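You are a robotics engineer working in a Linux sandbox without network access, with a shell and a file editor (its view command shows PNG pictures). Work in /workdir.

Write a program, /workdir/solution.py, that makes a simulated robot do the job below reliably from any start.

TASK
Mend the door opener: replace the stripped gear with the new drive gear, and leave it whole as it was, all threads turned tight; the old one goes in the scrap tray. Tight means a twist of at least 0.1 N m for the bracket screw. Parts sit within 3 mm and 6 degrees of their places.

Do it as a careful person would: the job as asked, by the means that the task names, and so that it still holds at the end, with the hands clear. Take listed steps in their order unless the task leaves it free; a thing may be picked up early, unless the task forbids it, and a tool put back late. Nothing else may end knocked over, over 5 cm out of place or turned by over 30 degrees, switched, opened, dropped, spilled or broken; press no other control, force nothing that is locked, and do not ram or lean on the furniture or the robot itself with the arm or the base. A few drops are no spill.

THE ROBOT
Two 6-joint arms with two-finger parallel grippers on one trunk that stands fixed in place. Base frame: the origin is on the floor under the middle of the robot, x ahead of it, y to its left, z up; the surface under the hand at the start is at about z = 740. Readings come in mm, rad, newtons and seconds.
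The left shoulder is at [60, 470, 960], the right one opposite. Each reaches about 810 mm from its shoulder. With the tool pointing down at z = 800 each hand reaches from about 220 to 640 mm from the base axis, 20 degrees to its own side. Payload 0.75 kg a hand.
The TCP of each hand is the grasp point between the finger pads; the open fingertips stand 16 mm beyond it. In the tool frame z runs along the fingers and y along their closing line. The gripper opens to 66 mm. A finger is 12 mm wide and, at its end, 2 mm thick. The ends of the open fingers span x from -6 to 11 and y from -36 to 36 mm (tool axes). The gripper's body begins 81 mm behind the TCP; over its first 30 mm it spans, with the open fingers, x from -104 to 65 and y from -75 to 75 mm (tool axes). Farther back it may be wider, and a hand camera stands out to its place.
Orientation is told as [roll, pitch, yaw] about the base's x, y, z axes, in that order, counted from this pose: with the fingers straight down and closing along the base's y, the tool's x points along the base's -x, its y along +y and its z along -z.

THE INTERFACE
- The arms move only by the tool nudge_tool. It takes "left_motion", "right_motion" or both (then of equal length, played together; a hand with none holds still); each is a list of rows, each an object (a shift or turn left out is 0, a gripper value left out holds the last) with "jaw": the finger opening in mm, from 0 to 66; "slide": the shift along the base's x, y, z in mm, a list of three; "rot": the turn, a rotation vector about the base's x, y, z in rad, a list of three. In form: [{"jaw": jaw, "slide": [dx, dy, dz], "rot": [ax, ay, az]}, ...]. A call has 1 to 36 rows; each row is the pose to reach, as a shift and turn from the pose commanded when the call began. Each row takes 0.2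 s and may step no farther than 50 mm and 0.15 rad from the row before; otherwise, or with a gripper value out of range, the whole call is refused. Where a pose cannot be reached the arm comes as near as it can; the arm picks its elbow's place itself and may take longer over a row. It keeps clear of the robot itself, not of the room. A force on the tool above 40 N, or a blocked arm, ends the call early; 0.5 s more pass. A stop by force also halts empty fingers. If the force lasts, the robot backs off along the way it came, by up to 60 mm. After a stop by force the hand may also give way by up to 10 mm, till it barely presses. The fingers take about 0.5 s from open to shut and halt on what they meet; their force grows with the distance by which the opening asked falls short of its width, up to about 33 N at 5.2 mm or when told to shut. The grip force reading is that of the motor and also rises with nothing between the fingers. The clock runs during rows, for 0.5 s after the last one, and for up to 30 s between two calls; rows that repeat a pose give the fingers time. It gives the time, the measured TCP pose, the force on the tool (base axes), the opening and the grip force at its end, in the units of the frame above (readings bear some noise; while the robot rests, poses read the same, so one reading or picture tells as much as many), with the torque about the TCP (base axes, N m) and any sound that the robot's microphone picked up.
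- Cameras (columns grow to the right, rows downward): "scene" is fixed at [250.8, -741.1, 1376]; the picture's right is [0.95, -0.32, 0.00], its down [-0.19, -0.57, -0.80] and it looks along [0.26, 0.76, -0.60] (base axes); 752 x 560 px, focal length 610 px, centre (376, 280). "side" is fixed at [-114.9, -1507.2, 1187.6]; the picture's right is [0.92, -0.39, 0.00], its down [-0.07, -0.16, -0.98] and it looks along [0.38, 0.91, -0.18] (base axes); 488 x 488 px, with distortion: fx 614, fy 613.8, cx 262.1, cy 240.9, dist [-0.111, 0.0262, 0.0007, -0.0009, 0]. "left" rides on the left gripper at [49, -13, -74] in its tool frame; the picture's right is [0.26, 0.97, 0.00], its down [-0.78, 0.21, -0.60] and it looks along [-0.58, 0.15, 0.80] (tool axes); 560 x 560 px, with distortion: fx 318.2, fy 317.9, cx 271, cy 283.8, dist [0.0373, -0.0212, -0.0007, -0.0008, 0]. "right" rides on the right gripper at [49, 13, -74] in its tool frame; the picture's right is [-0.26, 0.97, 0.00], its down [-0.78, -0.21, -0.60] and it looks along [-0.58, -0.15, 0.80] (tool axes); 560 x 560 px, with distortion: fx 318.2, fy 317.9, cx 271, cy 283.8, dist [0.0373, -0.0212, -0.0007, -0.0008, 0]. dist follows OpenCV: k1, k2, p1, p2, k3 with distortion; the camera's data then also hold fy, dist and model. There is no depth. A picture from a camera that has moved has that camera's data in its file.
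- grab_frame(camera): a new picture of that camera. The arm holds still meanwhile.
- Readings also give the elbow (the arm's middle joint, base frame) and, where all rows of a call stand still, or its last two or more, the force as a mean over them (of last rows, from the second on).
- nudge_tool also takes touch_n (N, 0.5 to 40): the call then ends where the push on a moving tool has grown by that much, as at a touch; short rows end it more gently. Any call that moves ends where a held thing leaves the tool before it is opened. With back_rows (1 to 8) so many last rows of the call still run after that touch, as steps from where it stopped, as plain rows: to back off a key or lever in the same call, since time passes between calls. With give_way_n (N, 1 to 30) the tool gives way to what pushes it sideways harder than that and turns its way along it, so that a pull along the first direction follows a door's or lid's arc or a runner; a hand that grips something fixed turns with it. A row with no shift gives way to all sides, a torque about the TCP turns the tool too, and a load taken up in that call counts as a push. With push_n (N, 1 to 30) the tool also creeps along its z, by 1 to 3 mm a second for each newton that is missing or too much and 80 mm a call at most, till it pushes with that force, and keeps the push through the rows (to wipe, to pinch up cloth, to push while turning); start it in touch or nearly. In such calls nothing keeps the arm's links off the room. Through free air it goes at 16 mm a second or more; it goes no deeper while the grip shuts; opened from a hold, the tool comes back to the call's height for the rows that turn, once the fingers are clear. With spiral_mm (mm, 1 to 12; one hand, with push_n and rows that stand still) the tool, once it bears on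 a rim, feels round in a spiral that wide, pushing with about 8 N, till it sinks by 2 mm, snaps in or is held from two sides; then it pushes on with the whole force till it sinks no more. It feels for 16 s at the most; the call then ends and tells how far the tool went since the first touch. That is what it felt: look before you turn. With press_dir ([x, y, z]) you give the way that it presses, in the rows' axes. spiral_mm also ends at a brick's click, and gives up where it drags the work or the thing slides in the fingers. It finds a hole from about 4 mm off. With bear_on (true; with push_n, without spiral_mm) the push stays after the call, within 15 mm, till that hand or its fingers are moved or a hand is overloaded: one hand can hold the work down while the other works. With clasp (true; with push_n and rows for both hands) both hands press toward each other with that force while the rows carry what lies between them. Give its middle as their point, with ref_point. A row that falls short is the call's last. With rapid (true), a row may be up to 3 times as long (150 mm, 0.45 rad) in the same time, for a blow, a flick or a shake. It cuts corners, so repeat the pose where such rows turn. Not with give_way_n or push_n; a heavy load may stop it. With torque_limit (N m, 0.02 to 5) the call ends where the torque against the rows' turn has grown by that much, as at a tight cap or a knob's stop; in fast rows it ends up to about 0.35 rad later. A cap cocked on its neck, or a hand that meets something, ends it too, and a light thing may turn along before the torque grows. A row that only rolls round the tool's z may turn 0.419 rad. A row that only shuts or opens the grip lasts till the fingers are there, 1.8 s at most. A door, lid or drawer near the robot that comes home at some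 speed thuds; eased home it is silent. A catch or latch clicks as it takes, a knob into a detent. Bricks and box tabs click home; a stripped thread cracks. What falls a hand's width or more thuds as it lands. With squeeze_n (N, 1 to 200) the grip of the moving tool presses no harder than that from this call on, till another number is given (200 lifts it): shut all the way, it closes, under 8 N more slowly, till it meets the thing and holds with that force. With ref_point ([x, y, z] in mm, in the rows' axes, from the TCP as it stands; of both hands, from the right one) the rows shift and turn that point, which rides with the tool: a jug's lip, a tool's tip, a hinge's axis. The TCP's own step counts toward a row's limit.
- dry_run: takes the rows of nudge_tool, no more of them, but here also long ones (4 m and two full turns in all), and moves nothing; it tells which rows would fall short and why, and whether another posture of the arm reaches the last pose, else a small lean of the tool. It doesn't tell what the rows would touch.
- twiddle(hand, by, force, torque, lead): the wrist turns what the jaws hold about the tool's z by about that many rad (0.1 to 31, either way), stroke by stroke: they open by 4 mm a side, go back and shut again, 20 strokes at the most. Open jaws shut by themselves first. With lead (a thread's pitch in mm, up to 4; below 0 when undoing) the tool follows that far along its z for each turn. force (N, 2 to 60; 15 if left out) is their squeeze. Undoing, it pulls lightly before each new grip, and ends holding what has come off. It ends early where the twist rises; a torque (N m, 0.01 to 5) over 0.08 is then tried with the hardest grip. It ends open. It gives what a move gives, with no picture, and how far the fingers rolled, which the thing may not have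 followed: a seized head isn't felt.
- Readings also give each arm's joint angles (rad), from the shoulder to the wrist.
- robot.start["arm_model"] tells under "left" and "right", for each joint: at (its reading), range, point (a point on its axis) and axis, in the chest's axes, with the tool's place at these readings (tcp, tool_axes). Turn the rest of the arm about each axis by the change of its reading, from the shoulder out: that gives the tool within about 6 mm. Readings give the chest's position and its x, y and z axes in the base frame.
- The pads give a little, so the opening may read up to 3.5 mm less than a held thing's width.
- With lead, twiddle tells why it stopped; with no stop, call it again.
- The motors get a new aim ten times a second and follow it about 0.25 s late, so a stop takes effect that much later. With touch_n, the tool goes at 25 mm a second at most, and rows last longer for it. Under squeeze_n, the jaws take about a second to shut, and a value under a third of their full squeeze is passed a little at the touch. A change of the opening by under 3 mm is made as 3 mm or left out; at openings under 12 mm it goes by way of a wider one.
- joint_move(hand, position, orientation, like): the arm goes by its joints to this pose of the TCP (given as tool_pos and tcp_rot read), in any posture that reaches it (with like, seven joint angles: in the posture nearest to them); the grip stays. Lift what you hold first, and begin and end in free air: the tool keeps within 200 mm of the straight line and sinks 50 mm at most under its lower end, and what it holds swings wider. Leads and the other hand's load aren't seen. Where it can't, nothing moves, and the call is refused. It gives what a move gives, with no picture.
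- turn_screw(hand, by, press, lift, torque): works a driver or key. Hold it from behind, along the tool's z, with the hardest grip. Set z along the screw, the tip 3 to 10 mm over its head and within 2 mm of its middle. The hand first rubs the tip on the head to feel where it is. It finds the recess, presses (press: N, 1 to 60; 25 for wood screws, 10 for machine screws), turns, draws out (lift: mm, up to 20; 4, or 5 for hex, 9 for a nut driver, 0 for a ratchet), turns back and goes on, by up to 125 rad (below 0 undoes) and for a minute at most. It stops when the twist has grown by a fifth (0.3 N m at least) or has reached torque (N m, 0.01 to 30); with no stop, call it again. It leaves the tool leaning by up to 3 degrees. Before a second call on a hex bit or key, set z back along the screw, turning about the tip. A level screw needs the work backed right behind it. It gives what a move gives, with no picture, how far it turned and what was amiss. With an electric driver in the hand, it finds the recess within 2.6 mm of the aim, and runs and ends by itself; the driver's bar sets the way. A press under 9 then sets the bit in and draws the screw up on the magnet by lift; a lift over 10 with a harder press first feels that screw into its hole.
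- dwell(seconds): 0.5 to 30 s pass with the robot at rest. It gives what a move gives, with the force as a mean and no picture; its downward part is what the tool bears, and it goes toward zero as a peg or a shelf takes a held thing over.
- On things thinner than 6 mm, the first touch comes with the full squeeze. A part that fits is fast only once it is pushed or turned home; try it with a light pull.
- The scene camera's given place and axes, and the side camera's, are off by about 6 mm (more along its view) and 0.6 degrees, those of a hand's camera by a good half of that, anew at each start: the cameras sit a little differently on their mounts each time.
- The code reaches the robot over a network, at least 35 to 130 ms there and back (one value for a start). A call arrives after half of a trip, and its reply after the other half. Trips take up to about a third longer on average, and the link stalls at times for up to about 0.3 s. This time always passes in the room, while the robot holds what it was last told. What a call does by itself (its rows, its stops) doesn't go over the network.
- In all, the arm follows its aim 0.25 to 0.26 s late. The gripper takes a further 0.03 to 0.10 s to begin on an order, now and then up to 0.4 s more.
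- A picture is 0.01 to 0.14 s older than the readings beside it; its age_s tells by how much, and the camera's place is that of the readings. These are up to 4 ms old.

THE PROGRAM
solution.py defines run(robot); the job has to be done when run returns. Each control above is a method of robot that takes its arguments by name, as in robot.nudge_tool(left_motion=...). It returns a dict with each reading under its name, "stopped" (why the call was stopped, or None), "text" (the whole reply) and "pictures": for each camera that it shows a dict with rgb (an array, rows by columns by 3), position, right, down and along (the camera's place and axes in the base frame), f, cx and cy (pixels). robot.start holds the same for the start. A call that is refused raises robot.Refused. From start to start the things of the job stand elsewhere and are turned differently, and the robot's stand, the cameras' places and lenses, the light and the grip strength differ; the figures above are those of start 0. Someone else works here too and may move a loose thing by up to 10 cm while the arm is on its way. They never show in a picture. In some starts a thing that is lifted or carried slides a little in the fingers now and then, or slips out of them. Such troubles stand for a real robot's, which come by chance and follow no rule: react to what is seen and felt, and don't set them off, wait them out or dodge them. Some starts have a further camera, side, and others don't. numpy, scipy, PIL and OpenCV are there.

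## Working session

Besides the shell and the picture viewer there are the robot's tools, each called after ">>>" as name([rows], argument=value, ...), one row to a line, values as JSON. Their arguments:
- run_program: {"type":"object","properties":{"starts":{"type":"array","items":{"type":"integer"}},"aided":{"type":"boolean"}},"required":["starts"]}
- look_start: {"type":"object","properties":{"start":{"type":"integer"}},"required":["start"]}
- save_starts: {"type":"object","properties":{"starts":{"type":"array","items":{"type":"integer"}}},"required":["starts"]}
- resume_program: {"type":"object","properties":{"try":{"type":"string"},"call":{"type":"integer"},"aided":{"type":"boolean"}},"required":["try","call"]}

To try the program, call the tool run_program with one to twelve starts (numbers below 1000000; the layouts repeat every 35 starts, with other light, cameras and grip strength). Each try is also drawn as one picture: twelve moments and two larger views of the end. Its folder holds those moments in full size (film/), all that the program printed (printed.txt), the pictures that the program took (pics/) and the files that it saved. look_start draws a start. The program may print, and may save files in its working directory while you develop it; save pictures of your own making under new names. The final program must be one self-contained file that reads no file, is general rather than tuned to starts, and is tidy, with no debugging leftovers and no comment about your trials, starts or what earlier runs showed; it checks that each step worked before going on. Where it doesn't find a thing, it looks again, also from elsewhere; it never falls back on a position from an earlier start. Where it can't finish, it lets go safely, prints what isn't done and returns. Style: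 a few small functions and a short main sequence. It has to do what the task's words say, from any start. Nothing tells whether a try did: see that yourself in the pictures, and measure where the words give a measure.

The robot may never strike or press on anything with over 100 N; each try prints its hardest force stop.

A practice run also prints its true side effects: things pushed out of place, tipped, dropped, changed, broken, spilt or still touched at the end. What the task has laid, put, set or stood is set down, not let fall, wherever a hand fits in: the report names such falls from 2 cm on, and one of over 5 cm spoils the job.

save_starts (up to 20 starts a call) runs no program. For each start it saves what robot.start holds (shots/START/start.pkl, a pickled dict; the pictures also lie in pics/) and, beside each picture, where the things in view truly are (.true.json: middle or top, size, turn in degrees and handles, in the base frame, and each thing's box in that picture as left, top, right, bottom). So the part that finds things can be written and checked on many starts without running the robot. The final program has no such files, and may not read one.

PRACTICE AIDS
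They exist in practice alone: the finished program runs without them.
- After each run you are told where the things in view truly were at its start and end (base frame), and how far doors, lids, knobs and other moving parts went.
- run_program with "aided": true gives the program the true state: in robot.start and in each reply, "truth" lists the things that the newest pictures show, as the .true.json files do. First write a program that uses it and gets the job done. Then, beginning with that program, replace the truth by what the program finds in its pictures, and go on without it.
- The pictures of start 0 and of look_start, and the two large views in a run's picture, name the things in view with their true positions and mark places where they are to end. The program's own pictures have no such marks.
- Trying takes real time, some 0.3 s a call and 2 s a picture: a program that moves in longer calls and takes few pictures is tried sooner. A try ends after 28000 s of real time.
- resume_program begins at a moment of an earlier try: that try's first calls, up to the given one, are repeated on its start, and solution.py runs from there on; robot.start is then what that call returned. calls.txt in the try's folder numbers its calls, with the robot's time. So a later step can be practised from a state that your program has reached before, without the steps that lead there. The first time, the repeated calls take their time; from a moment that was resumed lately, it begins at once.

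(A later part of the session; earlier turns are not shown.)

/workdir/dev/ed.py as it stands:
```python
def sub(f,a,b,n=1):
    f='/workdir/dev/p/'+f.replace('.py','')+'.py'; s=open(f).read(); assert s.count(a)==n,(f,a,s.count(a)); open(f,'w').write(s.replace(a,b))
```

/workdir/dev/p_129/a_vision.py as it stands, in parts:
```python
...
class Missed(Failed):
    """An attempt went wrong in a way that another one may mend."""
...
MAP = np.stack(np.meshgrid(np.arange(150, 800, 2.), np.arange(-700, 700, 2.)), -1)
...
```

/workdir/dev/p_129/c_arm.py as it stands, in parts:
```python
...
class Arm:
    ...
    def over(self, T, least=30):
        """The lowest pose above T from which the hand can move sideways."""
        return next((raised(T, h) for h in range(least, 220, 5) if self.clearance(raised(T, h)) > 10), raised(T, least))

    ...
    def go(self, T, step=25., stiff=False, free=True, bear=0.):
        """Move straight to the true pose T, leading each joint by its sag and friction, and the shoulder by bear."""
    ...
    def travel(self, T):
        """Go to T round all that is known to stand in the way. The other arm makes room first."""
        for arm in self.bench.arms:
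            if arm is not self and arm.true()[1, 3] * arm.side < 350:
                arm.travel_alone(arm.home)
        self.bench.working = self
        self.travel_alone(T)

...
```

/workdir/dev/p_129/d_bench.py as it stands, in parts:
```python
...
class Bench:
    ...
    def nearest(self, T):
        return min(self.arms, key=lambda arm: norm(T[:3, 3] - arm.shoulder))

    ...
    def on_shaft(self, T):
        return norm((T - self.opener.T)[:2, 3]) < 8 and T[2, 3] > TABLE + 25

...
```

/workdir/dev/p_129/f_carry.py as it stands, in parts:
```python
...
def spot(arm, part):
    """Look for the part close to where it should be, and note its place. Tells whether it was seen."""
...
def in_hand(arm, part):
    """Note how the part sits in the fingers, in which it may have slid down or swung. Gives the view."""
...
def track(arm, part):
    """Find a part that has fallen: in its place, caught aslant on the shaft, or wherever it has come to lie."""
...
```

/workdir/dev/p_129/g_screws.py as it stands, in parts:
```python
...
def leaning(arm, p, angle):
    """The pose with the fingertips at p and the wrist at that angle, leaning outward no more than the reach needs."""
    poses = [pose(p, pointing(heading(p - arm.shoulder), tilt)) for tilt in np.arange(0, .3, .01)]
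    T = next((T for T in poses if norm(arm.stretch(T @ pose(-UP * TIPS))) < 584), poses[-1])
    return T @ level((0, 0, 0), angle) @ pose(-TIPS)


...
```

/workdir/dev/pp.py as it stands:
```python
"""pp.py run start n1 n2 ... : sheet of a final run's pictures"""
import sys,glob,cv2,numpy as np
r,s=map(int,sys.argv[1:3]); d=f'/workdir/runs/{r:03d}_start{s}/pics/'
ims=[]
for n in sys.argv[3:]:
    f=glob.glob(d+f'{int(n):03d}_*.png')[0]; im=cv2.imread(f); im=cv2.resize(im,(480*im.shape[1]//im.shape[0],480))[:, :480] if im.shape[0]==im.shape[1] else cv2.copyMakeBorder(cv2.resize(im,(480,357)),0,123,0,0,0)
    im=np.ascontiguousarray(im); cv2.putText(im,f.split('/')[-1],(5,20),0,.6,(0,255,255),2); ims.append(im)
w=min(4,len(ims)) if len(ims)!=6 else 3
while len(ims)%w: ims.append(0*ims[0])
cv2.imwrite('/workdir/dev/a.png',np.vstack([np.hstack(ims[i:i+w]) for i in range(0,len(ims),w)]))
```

>>> run_program(starts=[1095,1096,1097,1098,1099,1100,1101,1102,1103,1104,1105,1106])

```text
start 1095: the program ran to its end; ended at 1673 s after 973 calls; force stops 0; side effects: none; picture: runs/129_start1095/film.png
truly, at the start (base frame, mm): new drive gear middle [523.0, 304.0, 755.0], turned 75.0 degrees; bearing bracket middle [400.0, 10.0, 818.0], turned -90.0 degrees; chain sprocket middle [400.0, 10.0, 833.0], turned -90.0 degrees; bracket screw middle [400.0, 68.0, 811.0], turned -90.0 degrees; bracket screw middle [400.0, -48.0, 811.0], turned -90.0 degrees; shaft cap middle [400.0, 10.0, 851.0], turned -90.0 degrees; stripped gear middle [400.0, 10.0, 789.0], turned -90.0 degrees; scrap tray inside top [634.0, -214.0, 744.0], turned -9.0 degrees; cross screwdriver middle [335.0, -335.0, 848.0], turned -112.0 degrees; screw block middle [337.0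, -271.0, 775.0], turned -94.0 degrees; scrap tray middle [634.0, -214.0, 754.0], turned -99.0 degrees
truly, at the end (base frame, mm): new drive gear middle [400.0, 10.0, 789.0], turned 10.0 degrees; bearing bracket middle [400.0, 9.0, 818.0], turned -91.0 degrees; chain sprocket middle [400.0, 10.0, 833.0], turned -125.0 degrees; bracket screw middle [400.0, 68.0, 811.0], turned -121.0 degrees; bracket screw middle [400.0, -48.0, 811.0], turned -89.0 degrees; shaft cap middle [400.0, 10.0, 851.0], turned -90.0 degrees; stripped gear middle [642.0, -218.0, 759.0], turned -118.0 degrees; scrap tray inside top [634.0, -214.0, 744.0], turned -9.0 degrees; cross screwdriver middle [329.0, -337.0, 848.0], turned -45.0 degrees; screw block middle [337.0, -273.0, 775.0], turned -94.0 degrees
Trying again: the left arm was stopped on its way.
The new gear is in, and the opener is whole again.

start 1096: the program ran to its end; ended at 1558 s after 975 calls; force stops 0; side effects: none; picture: runs/129_start1096/film.png
truly, at the start (base frame, mm): new drive gear middle [670.0, 300.0, 755.0], turned -31.0 degrees; bearing bracket middle [450.0, -90.0, 818.0], turned -90.0 degrees; chain sprocket middle [450.0, -90.0, 833.0], turned -90.0 degrees; bracket screw middle [450.0, -32.0, 811.0], turned -90.0 degrees; bracket screw middle [450.0, -148.0, 811.0], turned -90.0 degrees; shaft cap middle [450.0, -90.0, 851.0], turned -90.0 degrees; stripped gear middle [450.0, -90.0, 789.0], turned -90.0 degrees; scrap tray inside top [519.0, -331.0, 744.0], turned -7.0 degrees; cross screwdriver middle [352.0, -446.0, 848.0], turned -130.0 degrees; screw block middle [373.0, -386.0, 775.0], turned -112.0 degrees; scrap tray middle [519.0, -331.0, 754.0], turned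 -97.0 degrees
truly, at the end (base frame, mm): new drive gear middle [450.0, -90.0, 789.0], turned -70.0 degrees; bearing bracket middle [450.0, -90.0, 818.0], turned -91.0 degrees; chain sprocket middle [450.0, -90.0, 833.0], turned -101.0 degrees; bracket screw middle [450.0, -148.0, 811.0], turned 126.0 degrees; shaft cap middle [450.0, -90.0, 851.0], turned -100.0 degrees; stripped gear middle [518.0, -325.0, 759.0], turned -78.0 degrees; scrap tray inside top [519.0, -331.0, 744.0], turned -7.0 degrees; cross screwdriver middle [349.0, -442.0, 848.0], turned -94.0 degrees; screw block middle [373.0, -386.0, 775.0], turned -113.0 degrees; scrap tray middle [519.0, -331.0, 754.0], turned -97.0 degrees
Trying again: the shaft cap has moved.
The new gear is in, and the opener is whole again.

start 1097: the program ran to its end; ended at 1492 s after 958 calls; force stops 0; side effects: none; picture: runs/129_start1097/film.png
truly, at the start (base frame, mm): new drive gear middle [508.0, 221.0, 755.0], turned 101.0 degrees; bearing bracket middle [350.0, 60.0, 818.0], turned -90.0 degrees; chain sprocket middle [350.0, 60.0, 833.0], turned -90.0 degrees; bracket screw middle [350.0, 118.0, 811.0], turned -90.0 degrees; bracket screw middle [350.0, 2.0, 811.0], turned -90.0 degrees; shaft cap middle [350.0, 60.0, 851.0], turned -90.0 degrees; stripped gear middle [350.0, 60.0, 789.0], turned -90.0 degrees; scrap tray inside top [496.0, -139.0, 744.0], turned -2.0 degrees; cross screwdriver middle [341.0, -289.0, 848.0], turned -120.0 degrees; screw block middle [352.0, -227.0, 775.0], turned -102.0 degrees; leaflet middle [714.0, 93.0, 873.0], turned -80.0 degrees; scrap tray middle [496.0, -139.0, 754.0], turned -92.0 degrees
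truly, at the end (base frame, mm): new drive gear middle [350.0, 60.0, 789.0], turned 55.0 degrees; bearing bracket middle [350.0, 60.0, 818.0], turned -89.0 degrees; chain sprocket middle [350.0, 60.0, 833.0], turned -89.0 degrees; bracket screw middle [350.0, 118.0, 811.0], turned -142.0 degrees; bracket screw middle [350.0, 2.0, 811.0], turned -141.0 degrees; shaft cap middle [350.0, 60.0, 851.0], turned -89.0 degrees; stripped gear middle [499.0, -136.0, 759.0], turned -93.0 degrees; scrap tray inside top [496.0, -139.0, 744.0], turned -2.0 degrees; cross screwdriver middle [342.0, -289.0, 848.0], turned -124.0 degrees; screw block middle [352.0, -227.0, 775.0], turned -102.0 degrees
The new gear is in, and the opener is whole again.

start 1098: the program ran to its end; ended at 1459 s after 937 calls; force stops 0; side effects: none; picture: runs/129_start1098/film.png
truly, at the start (base frame, mm): new drive gear middle [551.0, 277.0, 755.0], turned 89.0 degrees; bearing bracket middle [350.0, 60.0, 818.0], turned -90.0 degrees; chain sprocket middle [350.0, 60.0, 833.0], turned -90.0 degrees; bracket screw middle [350.0, 118.0, 811.0], turned -90.0 degrees; bracket screw middle [350.0, 2.0, 811.0], turned -90.0 degrees; shaft cap middle [350.0, 60.0, 851.0], turned -90.0 degrees; stripped gear middle [350.0, 60.0, 789.0], turned -90.0 degrees; scrap tray inside top [476.0, -155.0, 744.0], turned -33.0 degrees; cross screwdriver middle [334.0, -264.0, 848.0], turned -98.0 degrees; screw block middle [320.0, -202.0, 775.0], turned -80.0 degrees; scrap tray middle [476.0, -155.0, 754.0], turned -123.0 degrees
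truly, at the end (base frame, mm): new drive gear middle [350.0, 60.0, 789.0], turned 14.0 degrees; bearing bracket middle [350.0, 60.0, 818.0], turned -89.0 degrees; chain sprocket middle [350.0, 60.0, 833.0], turned -89.0 degrees; bracket screw middle [350.0, 118.0, 811.0], turned -162.0 degrees; bracket screw middle [350.0, 2.0, 811.0], turned -138.0 degrees; shaft cap middle [350.0, 60.0, 851.0], turned -90.0 degrees; stripped gear middle [474.0, -147.0, 759.0], turned -94.0 degrees; scrap tray inside top [476.0, -155.0, 744.0], turned -33.0 degrees; cross screwdriver middle [330.0, -267.0, 848.0], turned -32.0 degrees; screw block middle [321.0, -202.0, 775.0], turned -80.0 degrees; scrap tray middle [476.0, -155.0, 754.0], turned -123.0 degrees
The new gear is in, and the opener is whole again.

start 1099: the program ran to its end; ended at 377 s after 225 calls; force stops 0; side effects: none; picture: runs/129_start1099/film.png
truly, at the start (base frame, mm): new drive gear middle [644.0, 134.0, 755.0], turned 132.0 degrees; bearing bracket middle [450.0, 60.0, 818.0], turned -90.0 degrees; chain sprocket middle [450.0, 60.0, 833.0], turned -90.0 degrees; bracket screw middle [450.0, 118.0, 811.0], turned -90.0 degrees; bracket screw middle [450.0, 2.0, 811.0], turned -90.0 degrees; shaft cap middle [450.0, 60.0, 851.0], turned -90.0 degrees; stripped gear middle [450.0, 60.0, 789.0], turned -90.0 degrees; scrap tray inside top [632.0, -132.0, 744.0], turned -12.0 degrees; cross screwdriver middle [331.0, -310.0, 848.0], turned -109.0 degrees; screw block middle [329.0, -247.0, 775.0], turned -91.0 degrees
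truly, at the end (base frame, mm): new drive gear middle [644.0, 134.0, 755.0], turned 132.0 degrees; bearing bracket middle [450.0, 60.0, 818.0], turned -90.0 degrees; chain sprocket middle [316.0, 45.0, 748.0], turned -80.0 degrees; bracket screw middle [450.0, 118.0, 811.0], turned -90.0 degrees; shaft cap middle [310.0, -4.0, 748.0], turned -79.0 degrees; stripped gear middle [450.0, 60.0, 789.0], turned -90.0 degrees; scrap tray inside top [632.0, -132.0, 744.0], turned -12.0 degrees; cross screwdriver middle [331.0, -310.0, 848.0], turned -109.0 degrees; screw block middle [329.0, -247.0, 775.0], turned -91.0 degrees
Trying again: the left arm was stopped on its way.
Trying again: the sprocket does not go down.
Trying again: the sprocket does not go down.
Trying again: the sprocket does not go down.
Trying again: the sprocket does not go down.
Trying again: the sprocket is not in the hand.
Stopped: the sprocket is not where it was. Not done: take off the sprocket, undo the left screw, undo the right screw, take off the bracket, put the stripped gear in the tray, fit the new gear, put the bracket back, run in the right screw, run in the left screw, tighten the right screw, tighten the left screw, put the screwdriver back, put the sprocket back, put the cap back, clear the hands

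start 1100: the program ran to its end; ended at 1446 s after 946 calls; force stops 0; side effects: none; picture: runs/129_start1100/film.png
truly, at the start (base frame, mm): new drive gear middle [464.0, 322.0, 755.0], turned -63.0 degrees; bearing bracket middle [400.0, 60.0, 818.0], turned -90.0 degrees; chain sprocket middle [400.0, 60.0, 833.0], turned -90.0 degrees; bracket screw middle [400.0, 118.0, 811.0], turned -90.0 degrees; bracket screw middle [400.0, 2.0, 811.0], turned -90.0 degrees; shaft cap middle [400.0, 60.0, 851.0], turned -90.0 degrees; stripped gear middle [400.0, 60.0, 789.0], turned -90.0 degrees; scrap tray inside top [529.0, -180.0, 744.0], turned 1.0 degrees; cross screwdriver middle [404.0, -317.0, 848.0], turned -94.0 degrees; screw block middle [386.0, -256.0, 775.0], turned -76.0 degrees; scrap tray middle [529.0, -180.0, 754.0], turned -89.0 degrees
truly, at the end (base frame, mm): new drive gear middle [400.0, 60.0, 789.0], turned -135.0 degrees; bearing bracket middle [400.0, 60.0, 818.0], turned -89.0 degrees; chain sprocket middle [400.0, 60.0, 833.0], turned -87.0 degrees; bracket screw middle [400.0, 118.0, 811.0], turned 164.0 degrees; bracket screw middle [400.0, 2.0, 811.0], turned -150.0 degrees; shaft cap middle [400.0, 60.0, 851.0], turned -88.0 degrees; stripped gear middle [535.0, -180.0, 759.0], turned -97.0 degrees; scrap tray inside top [529.0, -180.0, 744.0], turned 1.0 degrees; cross screwdriver middle [398.0, -320.0, 848.0], turned -18.0 degrees; screw block middle [385.0, -256.0, 775.0], turned -76.0 degrees; scrap tray middle [529.0, -180.0, 754.0], turned -89.0 degrees
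Trying again: the new gear is not where it was.
The new gear is in, and the opener is whole again.

start 1101: the program ran to its end; ended at 1544 s after 969 calls; force stops 0; side effects: none; picture: runs/129_start1101/film.png
truly, at the start (base frame, mm): new drive gear middle [462.0, 263.0, 755.0], turned -57.0 degrees; bearing bracket middle [400.0, 10.0, 818.0], turned -90.0 degrees; chain sprocket middle [400.0, 10.0, 833.0], turned -90.0 degrees; bracket screw middle [400.0, 68.0, 811.0], turned -90.0 degrees; bracket screw middle [400.0, -48.0, 811.0], turned -90.0 degrees; shaft cap middle [400.0, 10.0, 851.0], turned -90.0 degrees; stripped gear middle [400.0, 10.0, 789.0], turned -90.0 degrees; scrap tray inside top [435.0, -196.0, 744.0], turned 2.0 degrees; cross screwdriver middle [327.0, -304.0, 848.0], turned -99.0 degrees; screw block middle [313.0, -242.0, 775.0], turned -81.0 degrees; scrap tray middle [435.0, -196.0, 754.0], turned -88.0 degrees
truly, at the end (base frame, mm): new drive gear middle [400.0, 10.0, 789.0], turned -135.0 degrees; bearing bracket middle [400.0, 11.0, 818.0], turned -91.0 degrees; chain sprocket middle [400.0, 10.0, 833.0], turned -89.0 degrees; bracket screw middle [400.0, 68.0, 811.0], turned -172.0 degrees; bracket screw middle [400.0, -48.0, 811.0], turned -120.0 degrees; shaft cap middle [400.0, 10.0, 851.0], turned -90.0 degrees; stripped gear middle [440.0, -201.0, 759.0], turned -130.0 degrees; scrap tray inside top [435.0, -195.0, 744.0], turned 2.0 degrees; cross screwdriver middle [324.0, -308.0, 848.0], turned -42.0 degrees; screw block middle [314.0, -242.0, 775.0], turned -81.0 degrees; scrap tray middle [435.0, -195.0, 754.0], turned -88.0 degrees
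Trying again: the new gear is not where it was.
The new gear is in, and the opener is whole again.

start 1102: the program ran to its end; ended at 1515 s after 981 calls; force stops 0; side effects: none; picture: runs/129_start1102/film.png
truly, at the start (base frame, mm): new drive gear middle [431.0, 427.0, 755.0], turned 90.0 degrees; bearing bracket middle [400.0, 60.0, 818.0], turned -90.0 degrees; chain sprocket middle [400.0, 60.0, 833.0], turned -90.0 degrees; bracket screw middle [400.0, 118.0, 811.0], turned -90.0 degrees; bracket screw middle [400.0, 2.0, 811.0], turned -90.0 degrees; shaft cap middle [400.0, 60.0, 851.0], turned -90.0 degrees; stripped gear middle [400.0, 60.0, 789.0], turned -90.0 degrees; scrap tray inside top [552.0, -148.0, 744.0], turned -28.0 degrees; cross screwdriver middle [362.0, -322.0, 848.0], turned -135.0 degrees; screw block middle [388.0, -264.0, 775.0], turned -117.0 degrees; scrap tray middle [552.0, -148.0, 754.0], turned -118.0 degrees; leaflet middle [754.0, 196.0, 873.0], turned -94.0 degrees
truly, at the end (base frame, mm): new drive gear middle [400.0, 60.0, 789.0], turned 7.0 degrees; bearing bracket middle [400.0, 60.0, 818.0], turned -91.0 degrees; chain sprocket middle [400.0, 60.0, 833.0], turned -85.0 degrees; bracket screw middle [400.0, 118.0, 811.0], turned 178.0 degrees; shaft cap middle [400.0, 60.0, 851.0], turned -87.0 degrees; stripped gear middle [555.0, -148.0, 759.0], turned -94.0 degrees; scrap tray inside top [552.0, -148.0, 744.0], turned -28.0 degrees; cross screwdriver middle [354.0, -321.0, 848.0], turned -44.0 degrees; screw block middle [388.0, -263.0, 775.0], turned -118.0 degrees
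The new gear is in, and the opener is whole again.

start 1103: the program ran to its end; ended at 1500 s after 940 calls; force stops 0; side effects: none; picture: runs/129_start1103/film.png
truly, at the start (base frame, mm): new drive gear middle [447.0, 272.0, 755.0], turned 172.0 degrees; bearing bracket middle [400.0, 10.0, 818.0], turned -90.0 degrees; chain sprocket middle [400.0, 10.0, 833.0], turned -90.0 degrees; bracket screw middle [400.0, 68.0, 811.0], turned -90.0 degrees; bracket screw middle [400.0, -48.0, 811.0], turned -90.0 degrees; shaft cap middle [400.0, 10.0, 851.0], turned -90.0 degrees; stripped gear middle [400.0, 10.0, 789.0], turned -90.0 degrees; scrap tray inside top [581.0, -247.0, 744.0], turned -28.0 degrees; cross screwdriver middle [325.0, -353.0, 848.0], turned -127.0 degrees; screw block middle [343.0, -293.0, 775.0], turned -109.0 degrees; scrap tray middle [581.0, -247.0, 754.0], turned -118.0 degrees; leaflet middle [748.0, 85.0, 873.0], turned -97.0 degrees
truly, at the end (base frame, mm): new drive gear middle [400.0, 10.0, 789.0], turned 145.0 degrees; bearing bracket middle [400.0, 11.0, 818.0], turned -91.0 degrees; chain sprocket middle [400.0, 9.0, 833.0], turned -90.0 degrees; bracket screw middle [400.0, 68.0, 811.0], turned -175.0 degrees; bracket screw middle [400.0, -48.0, 811.0], turned -109.0 degrees; shaft cap middle [400.0, 10.0, 851.0], turned -90.0 degrees; stripped gear middle [583.0, -249.0, 759.0], turned -162.0 degrees; scrap tray inside top [581.0, -247.0, 744.0], turned -28.0 degrees; cross screwdriver middle [320.0, -350.0, 848.0], turned -77.0 degrees; screw block middle [344.0, -293.0, 775.0], turned -109.0 degrees; scrap tray middle [581.0, -247.0, 754.0], turned -118.0 degrees
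The new gear is in, and the opener is whole again.

start 1104: the program ran to its end; ended at 1684 s after 1101 calls; force stops 0; side effects: none; picture: runs/129_start1104/film.png
truly, at the start (base frame, mm): new drive gear middle [603.0, 188.0, 755.0], turned 148.0 degrees; bearing bracket middle [450.0, 60.0, 818.0], turned -90.0 degrees; chain sprocket middle [450.0, 60.0, 833.0], turned -90.0 degrees; bracket screw middle [450.0, 118.0, 811.0], turned -90.0 degrees; bracket screw middle [450.0, 2.0, 811.0], turned -90.0 degrees; shaft cap middle [450.0, 60.0, 851.0], turned -90.0 degrees; stripped gear middle [450.0, 60.0, 789.0], turned -90.0 degrees; scrap tray inside top [586.0, -123.0, 744.0], turned -8.0 degrees; cross screwdriver middle [447.0, -215.0, 848.0], turned -94.0 degrees; screw block middle [428.0, -154.0, 775.0], turned -76.0 degrees; scrap tray middle [586.0, -123.0, 754.0], turned -98.0 degrees
truly, at the end (base frame, mm): new drive gear middle [450.0, 60.0, 789.0], turned 109.0 degrees; bearing bracket middle [450.0, 61.0, 818.0], turned -91.0 degrees; chain sprocket middle [450.0, 60.0, 833.0], turned -82.0 degrees; bracket screw middle [450.0, 118.0, 811.0], turned -117.0 degrees; bracket screw middle [450.0, 2.0, 811.0], turned -168.0 degrees; shaft cap middle [450.0, 60.0, 851.0], turned -84.0 degrees; stripped gear middle [583.0, -114.0, 759.0], turned -65.0 degrees; scrap tray inside top [586.0, -123.0, 744.0], turned -8.0 degrees; cross screwdriver middle [440.0, -214.0, 848.0], turned -49.0 degrees; screw block middle [428.0, -154.0, 775.0], turned -76.0 degrees
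The new gear is in, and the opener is whole again.

start 1105: the program ran to its end; ended at 1567 s after 943 calls; force stops 0; side effects: none; picture: runs/129_start1105/film.png
truly, at the start (base frame, mm): new drive gear middle [594.0, 290.0, 755.0], turned 73.0 degrees; bearing bracket middle [450.0, -40.0, 818.0], turned -90.0 degrees; chain sprocket middle [450.0, -40.0, 833.0], turned -90.0 degrees; bracket screw middle [450.0, 18.0, 811.0], turned -90.0 degrees; bracket screw middle [450.0, -98.0, 811.0], turned -90.0 degrees; shaft cap middle [450.0, -40.0, 851.0], turned -90.0 degrees; stripped gear middle [450.0, -40.0, 789.0], turned -90.0 degrees; scrap tray inside top [498.0, -275.0, 744.0], turned -14.0 degrees; cross screwdriver middle [356.0, -325.0, 848.0], turned -99.0 degrees; screw block middle [343.0, -264.0, 775.0], turned -81.0 degrees; scrap tray middle [498.0, -275.0, 754.0], turned -104.0 degrees
truly, at the end (base frame, mm): new drive gear middle [450.0, -40.0, 789.0], turned 38.0 degrees; bearing bracket middle [451.0, -40.0, 818.0], turned -91.0 degrees; chain sprocket middle [450.0, -40.0, 833.0], turned -96.0 degrees; bracket screw middle [450.0, 18.0, 811.0], turned -166.0 degrees; bracket screw middle [450.0, -98.0, 811.0], turned -135.0 degrees; shaft cap middle [450.0, -40.0, 851.0], turned -95.0 degrees; stripped gear middle [502.0, -279.0, 759.0], turned -153.0 degrees; scrap tray inside top [498.0, -275.0, 744.0], turned -14.0 degrees; cross screwdriver middle [350.0, -325.0, 848.0], turned -45.0 degrees; screw block middle [343.0, -264.0, 775.0], turned -81.0 degrees; scrap tray middle [498.0, -275.0, 754.0], turned -104.0 degrees
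The new gear is in, and the opener is whole again.

start 1106: the program ran to its end; ended at 1542 s after 937 calls; force stops 0; side effects: none; picture: runs/129_start1106/film.png
truly, at the start (base frame, mm): new drive gear middle [539.0, 358.0, 755.0], turned -81.0 degrees; bearing bracket middle [400.0, 10.0, 818.0], turned -90.0 degrees; chain sprocket middle [400.0, 10.0, 833.0], turned -90.0 degrees; bracket screw middle [400.0, 68.0, 811.0], turned -90.0 degrees; bracket screw middle [400.0, -48.0, 811.0], turned -90.0 degrees; shaft cap middle [400.0, 10.0, 851.0], turned -90.0 degrees; stripped gear middle [400.0, 10.0, 789.0], turned -90.0 degrees; scrap tray inside top [523.0, -210.0, 744.0], turned 20.0 degrees; cross screwdriver middle [318.0, -380.0, 848.0], turned -126.0 degrees; screw block middle [335.0, -319.0, 775.0], turned -108.0 degrees; scrap tray middle [523.0, -210.0, 754.0], turned -70.0 degrees
truly, at the end (base frame, mm): new drive gear middle [400.0, 10.0, 789.0], turned -164.0 degrees; bearing bracket middle [400.0, 10.0, 818.0], turned -91.0 degrees; chain sprocket middle [400.0, 10.0, 833.0], turned -89.0 degrees; bracket screw middle [400.0, 68.0, 811.0], turned -115.0 degrees; bracket screw middle [400.0, -48.0, 811.0], turned -109.0 degrees; shaft cap middle [400.0, 10.0, 851.0], turned -90.0 degrees; stripped gear middle [521.0, -206.0, 759.0], turned -159.0 degrees; scrap tray inside top [523.0, -210.0, 744.0], turned 20.0 degrees; cross screwdriver middle [312.0, -380.0, 848.0], turned -59.0 degrees; screw block middle [336.0, -320.0, 775.0], turned -108.0 degrees; scrap tray middle [523.0, -210.0, 754.0], turned -70.0 degrees
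Trying again: the sprocket is not in the hand.
The new gear is in, and the opener is whole again.
```

```bash
cd /workdir/dev; cp final_129.py fallback.py; d=../runs/129_start1099; ls $d/pics | grep png | sed 's/.png//g' | sort -n | tr '\n' ' '; echo; grep -v "nudge_tool$\|dwell\|grab_frame" $d/calls.txt | tr '\n' ';'; python3 pp.py 129 1099 $(ls $d/pics | grep png | sed 's/_.*//' | sort -n | awk '$1>60' | head -12)
```

```text
000_left 000_right 000_scene 000_side 006_left 012_right 015_scene 019_left 025_right 029_right 033_right 041_left 058_left 069_left 080_left 102_left 104_left 106_scene 109_left 114_left 128_left 135_left 138_left 142_left 150_left 156_left 166_left 170_left 182_left 190_left 194_left 199_left 210_left 215_left 227_left 234_left 241_left 250_left 254_left 258_left 261_left 
1 0.9 s joint_move;6 10.3 s joint_move;74 132.8 s joint_move;207 344.2 s joint_move;
```

View /workdir/dev/a.png

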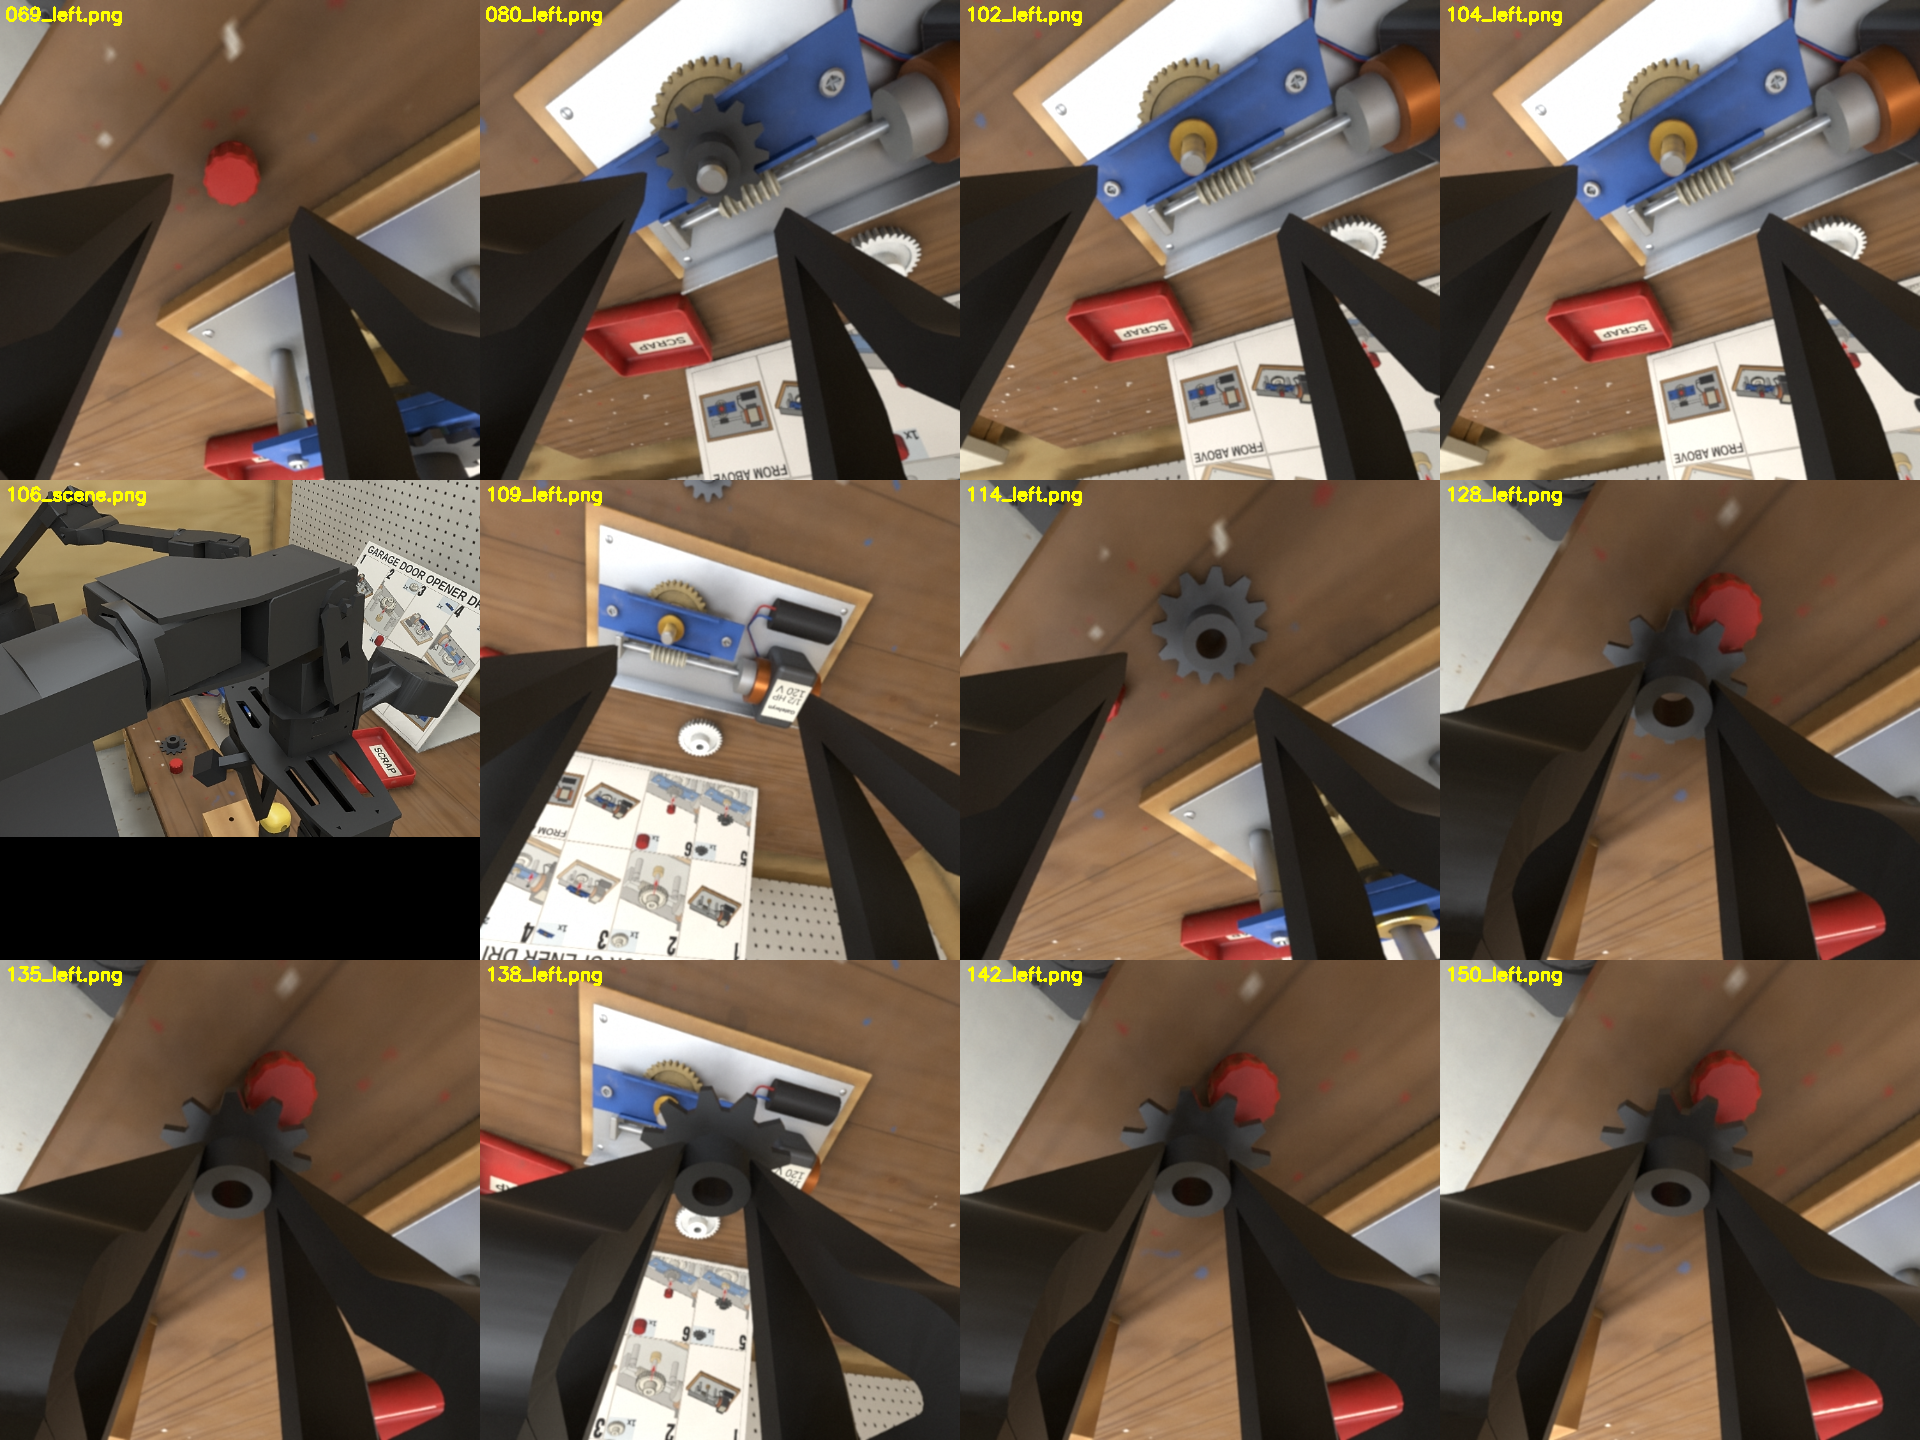

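```bash
cd /workdir/dev; cat > e54.py <<'EOF'
from ed import sub
sub('f_carry','''        in_hand(arm, part)
        raise Missed(f'the {part.name} does not go down')
''','''        in_hand(arm, part)
        arm.bench.table &= norm(MAP - goal[:2, 3], axis=2) > 10
        raise Missed(f'the {part.name} does not go down')
''')
sub('f_carry','''    """Bring the held part over the goal, lower it until it rests, and let go."""''','''    """Bring the held part over the goal, lower it until it rests, and let go. A blocked place is not chosen again."""''')
sub('f_carry','''def recover(bench):''','''def check_on(bench, part):
    """Look again at a part on the table, which a falling one may have knocked away."""
    if part.T is not None and not bench.on_shaft(part.T):
        arm = bench.nearest(part.T)
        arm.travel(arm.over(leaning(arm, part.T[:3, 3], 0), 110))
        spot(arm, part)


def recover(bench):''')
sub('f_carry','''            track(arm, part)
    if bench.opener''','''            track(arm, part)
            check_on(bench, bench.cap)
    if bench.opener''')
sub('y_main','''    for tries_left in range(6, -1, -1):
        try:
            if tries_left < 6:''','''    for tries_left in range(8, -1, -1):
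        try:
            if tries_left < 8:''')
EOF
python3 e54.py; python3 mp.py last=3
```

```text
(no output)
```

>>> run_program(starts=[1099], aided=true)

```text
start 1099: the program ran to its end; ended at 156 s after 92 calls; force stops 0; side effects: none; picture: runs/130_start1099/film.png
truly, at the start (base frame, mm): new drive gear middle [644.0, 134.0, 755.0], turned 132.0 degrees; bearing bracket middle [450.0, 60.0, 818.0], turned -90.0 degrees; chain sprocket middle [450.0, 60.0, 833.0], turned -90.0 degrees; bracket screw middle [450.0, 118.0, 811.0], turned -90.0 degrees; bracket screw middle [450.0, 2.0, 811.0], turned -90.0 degrees; shaft cap middle [450.0, 60.0, 851.0], turned -90.0 degrees; stripped gear middle [450.0, 60.0, 789.0], turned -90.0 degrees; scrap tray inside top [632.0, -132.0, 744.0], turned -12.0 degrees; cross screwdriver middle [331.0, -310.0, 848.0], turned -109.0 degrees; screw block middle [329.0, -247.0, 775.0], turned -91.0 degrees
truly, at the end (base frame, mm): new drive gear middle [644.0, 134.0, 755.0], turned 132.0 degrees; bearing bracket middle [450.0, 60.0, 818.0], turned -90.0 degrees; chain sprocket middle [308.0, -29.0, 748.0], turned -107.0 degrees; bracket screw middle [450.0, 118.0, 811.0], turned -90.0 degrees; shaft cap middle [331.0, 58.0, 748.0], turned -100.0 degrees; stripped gear middle [450.0, 60.0, 789.0], turned -90.0 degrees; scrap tray inside top [632.0, -132.0, 744.0], turned -12.0 degrees; screw block middle [329.0, -247.0, 775.0], turned -91.0 degrees; cross screwdriver middle [331.0, -310.0, 848.0], turned -109.0 degrees; scrap tray middle [632.0, -132.0, 754.0], turned -102.0 degrees
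  92   156 ## end 3 cpu 12.25
```

```bash
cd /workdir/dev; grep -v " land \|landed\|locate\|route\|stroke\|  head" ../runs/130_*/say.txt | cut -c1-170 | awk '$1>45' | head -70
```

```text
  46    89    ease [-0.68  1.03 15.62] [-0.3 -0.9  1.8]
  47    91    ease [-1.24  2.05  0.82] [-3.5  5.1  1.3]
  49    93 pressed [-0.51  0.56 -0.78] [-2.5  4.6  7.7]
  49    93    * shaft cap [331.0, 58.0, 749.0] -100.00 1
  53    98 spot shaft cap [-0.97  1.34 -0.57] [ -0.04  -0.03 144.96] 1.00
  53    98    * shaft cap [331.0, 58.0, 748.0] -100.00 0
  53    98 ## 2 take off the sprocket
  53    98 free spot sprocket 21.60 [318. -16. 740.]
  53    98 choose sprocket left cost 3.14 tilt 0.00 [462.  70. 825.] -0.00 46 [318. -16. 740.] -0.00 52
  62   112 spot on shaft sprocket [-0.31  0.11 -0.45] [ 0.01  0.02 -0.  ] 0.88
  62   112    * chain sprocket [450.0, 60.0, 833.0] -90.00 0
  68   120 pinched sprocket [-0.39 -0.7   0.58] 22.6 [ 0.8 -2.   1.7]
  69   122    ease [ -0.41  -0.25 -40.14] [ 5.7 -5.6 -4.5]
  70   124    ease [ -0.2   -0.29 -29.55] [ 2.6 -2.  -5.6]
  71   126    ease [ -0.    -0.63 -19.35] [ 0.1  0.3 -4.9]
  72   128    ease [ -1.29   1.06 -12.96] [ 3.  -2.7 -4.5]
  73   130    ease [-0.48  0.54 -4.87] [ 2.1 -2.2 -3.6]
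  74   131    ease [-0.49 -0.16 -1.16] [ 7.5 -7.8 -1.6]
  81   141 in hand sprocket [0.46 0.   0.21] [0.13 1.15 0.  ] 0.87 at [317.52 -14.02 767.42] 22.6
  81   141    * chain sprocket [306.0, -25.0, 776.0] -107.00 0
  85   146    ease [ 0.85 -1.26 17.43] [-4.   6.4  0.9]
  86   148    ease [ 0.36 -0.05  4.84] [-2.6  4.1  0.6]
  87   150    ease [ 1.22 -1.02 -0.16] [-1.9  2.6  5.1]
  88   151 pressed [ 1.73 -2.02 -0.26] [-2.   2.7  9.5]
  88   151    * chain sprocket [308.0, -29.0, 748.0] -107.00 0
  92   156 spot sprocket [ 1.37 -1.93  0.07] [0.04 0.12 0.  ] 0.99
  92   156    * chain sprocket [308.0, -29.0, 748.0] -107.00 0
  92   156 ## end 3 cpu 12.25
```

```bash
cd /workdir/dev; ls; diff -r p_129 p; wc -l p/*.py
```

```text
a.png
b.png
ba0.py
ba1.py
core.py
core_old.py
d118
d118b
dr.sh
e1.py
e10.py
e11.py
e12.py
e13.py
e14.py
e15.py
e16.py
e17.py
e18.py
e19.py
e2.py
e20.py
e21.py
e22.py
e3.py
e30.py
e31.py
e32.py
e4.py
e40.py
e41.py
e42.py
e5.py
e50.py
e51.py
e52.py
e53.py
e54.py
e6.py
e7.py
e8.py
e9.py
e_.py
ed.py
f0.py
f1.py
f2.py
fallback.py
final_058.py
final_096.py
final_099.py
final_103.py
final_106.py
final_122.py
final_129.py
fits.pkl
fs.py
g1.py
g10.py
g11.py
g12.py
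g13.py
g14.py
g15.py
g16.py
g17.py
g18.py
g19.py
g2.py
g20.py
g21.py
g22.py
g23.py
g24.py
g25.py
g26.py
g27.py
g28.py
g3.py
g4.py
g5.py
g6.py
g7.py
g8.py
g9.py
h1.py
h10.py
h2.py
h3.py
h4.py
h5.py
h6.py
h7.py
h8.py
h9.py
harness.py
hist.py
hov.pkl
i1.py
i2.py
i3.py
i4.py
i5.py
i6.py
i7.py
j1.py
j2.py
j3.py
j4.py
j5.py
j6.py
j7.py
j8.py
j9.py
k1.py
k2.py
kin.py
la.py
land.npy
last.py
lg.py
lint.py
loc.npy
m1.py
m2.py
m3.py
m4.py
m5.py
m6.py
m7.py
mk.py
mp.py
n1.pkl
n1.py
n2.pkl
n2.py
n3.py
n4.py
n5.py
n6.py
n7.py
n8.py
nt.py
p
p_050
p_052
p_057
p_061
p_068
p_078
p_080
p_081
p_083
p_087
p_092
p_093
p_095
p_096
p_099
p_103
p_106
p_122
p_129
plot.py
pp.py
q1.py
q10.py
q11.py
q12.py
q2.py
q3.py
q4.py
q5.py
q6.py
q7.py
q8.py
q9.py
r1.pkl
r1.py
r2.py
r3.py
r4.py
r5.py
r6.pkl
r6.py
r7.py
r8.pkl
r8.py
r9.py
s1.png
s2.png
s3.png
s_a.py
s_b.py
s_c.py
s_d.py
s_e.py
s_f.py
s_g.py
s_h.py
sid.py
sl.py
sm.py
sw.py
sy.sh
t1.py
t2.py
t3.py
t4.py
t5.py
t6.py
t7.py
t8.py
t9.py
tl.sh
tool.py
tr.py
u1.py
u2.py
u3.py
util.py
v2.py
v3.py
vis.py
vw.py
x.py
x1.py
x2.py
x20.py
x21.py
x30.py
x31.py
x32.py
x_all.py
x_cap.py
x_fall.py
x_ins.py
x_look.py
x_out.py
x_replay.py
x_scatter.py
x_stand.py
x_sw.py
x_sync.py
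xg.py
xj.py
xlib.py
xs.py
diff -r p_129/f_carry.py p/f_carry.py
142c142
<     """Bring the held part over the goal, lower it until it rests, and let go."""
---
>     """Bring the held part over the goal, lower it until it rests, and let go. A blocked place is not chosen again."""
148a149
>         arm.bench.table &= norm(MAP - goal[:2, 3], axis=2) > 10
178a180,187
> def check_on(bench, part):
>     """Look again at a part on the table, which a falling one may have knocked away."""
>     if part.T is not None and not bench.on_shaft(part.T):
>         arm = bench.nearest(part.T)
>         arm.travel(arm.over(leaning(arm, part.T[:3, 3], 0), 110))
>         spot(arm, part)
> 
> 
193a203
>             check_on(bench, bench.cap)
diff -r p_129/y_main.py p/y_main.py
53c53
<     for tries_left in range(6, -1, -1):
---
>     for tries_left in range(8, -1, -1):
55c55
<             if tries_left < 6:
---
>             if tries_left < 8:
  320 p/a_vision.py
  110 p/b_things.py
  363 p/c_arm.py
  160 p/d_bench.py
   88 p/e_move.py
  205 p/f_carry.py
   88 p/g_screws.py
  126 p/g_tipped.py
  200 p/h_driver.py
  116 p/harness.py
   92 p/y_main.py
   10 p/z_run.py
 1878 total
```

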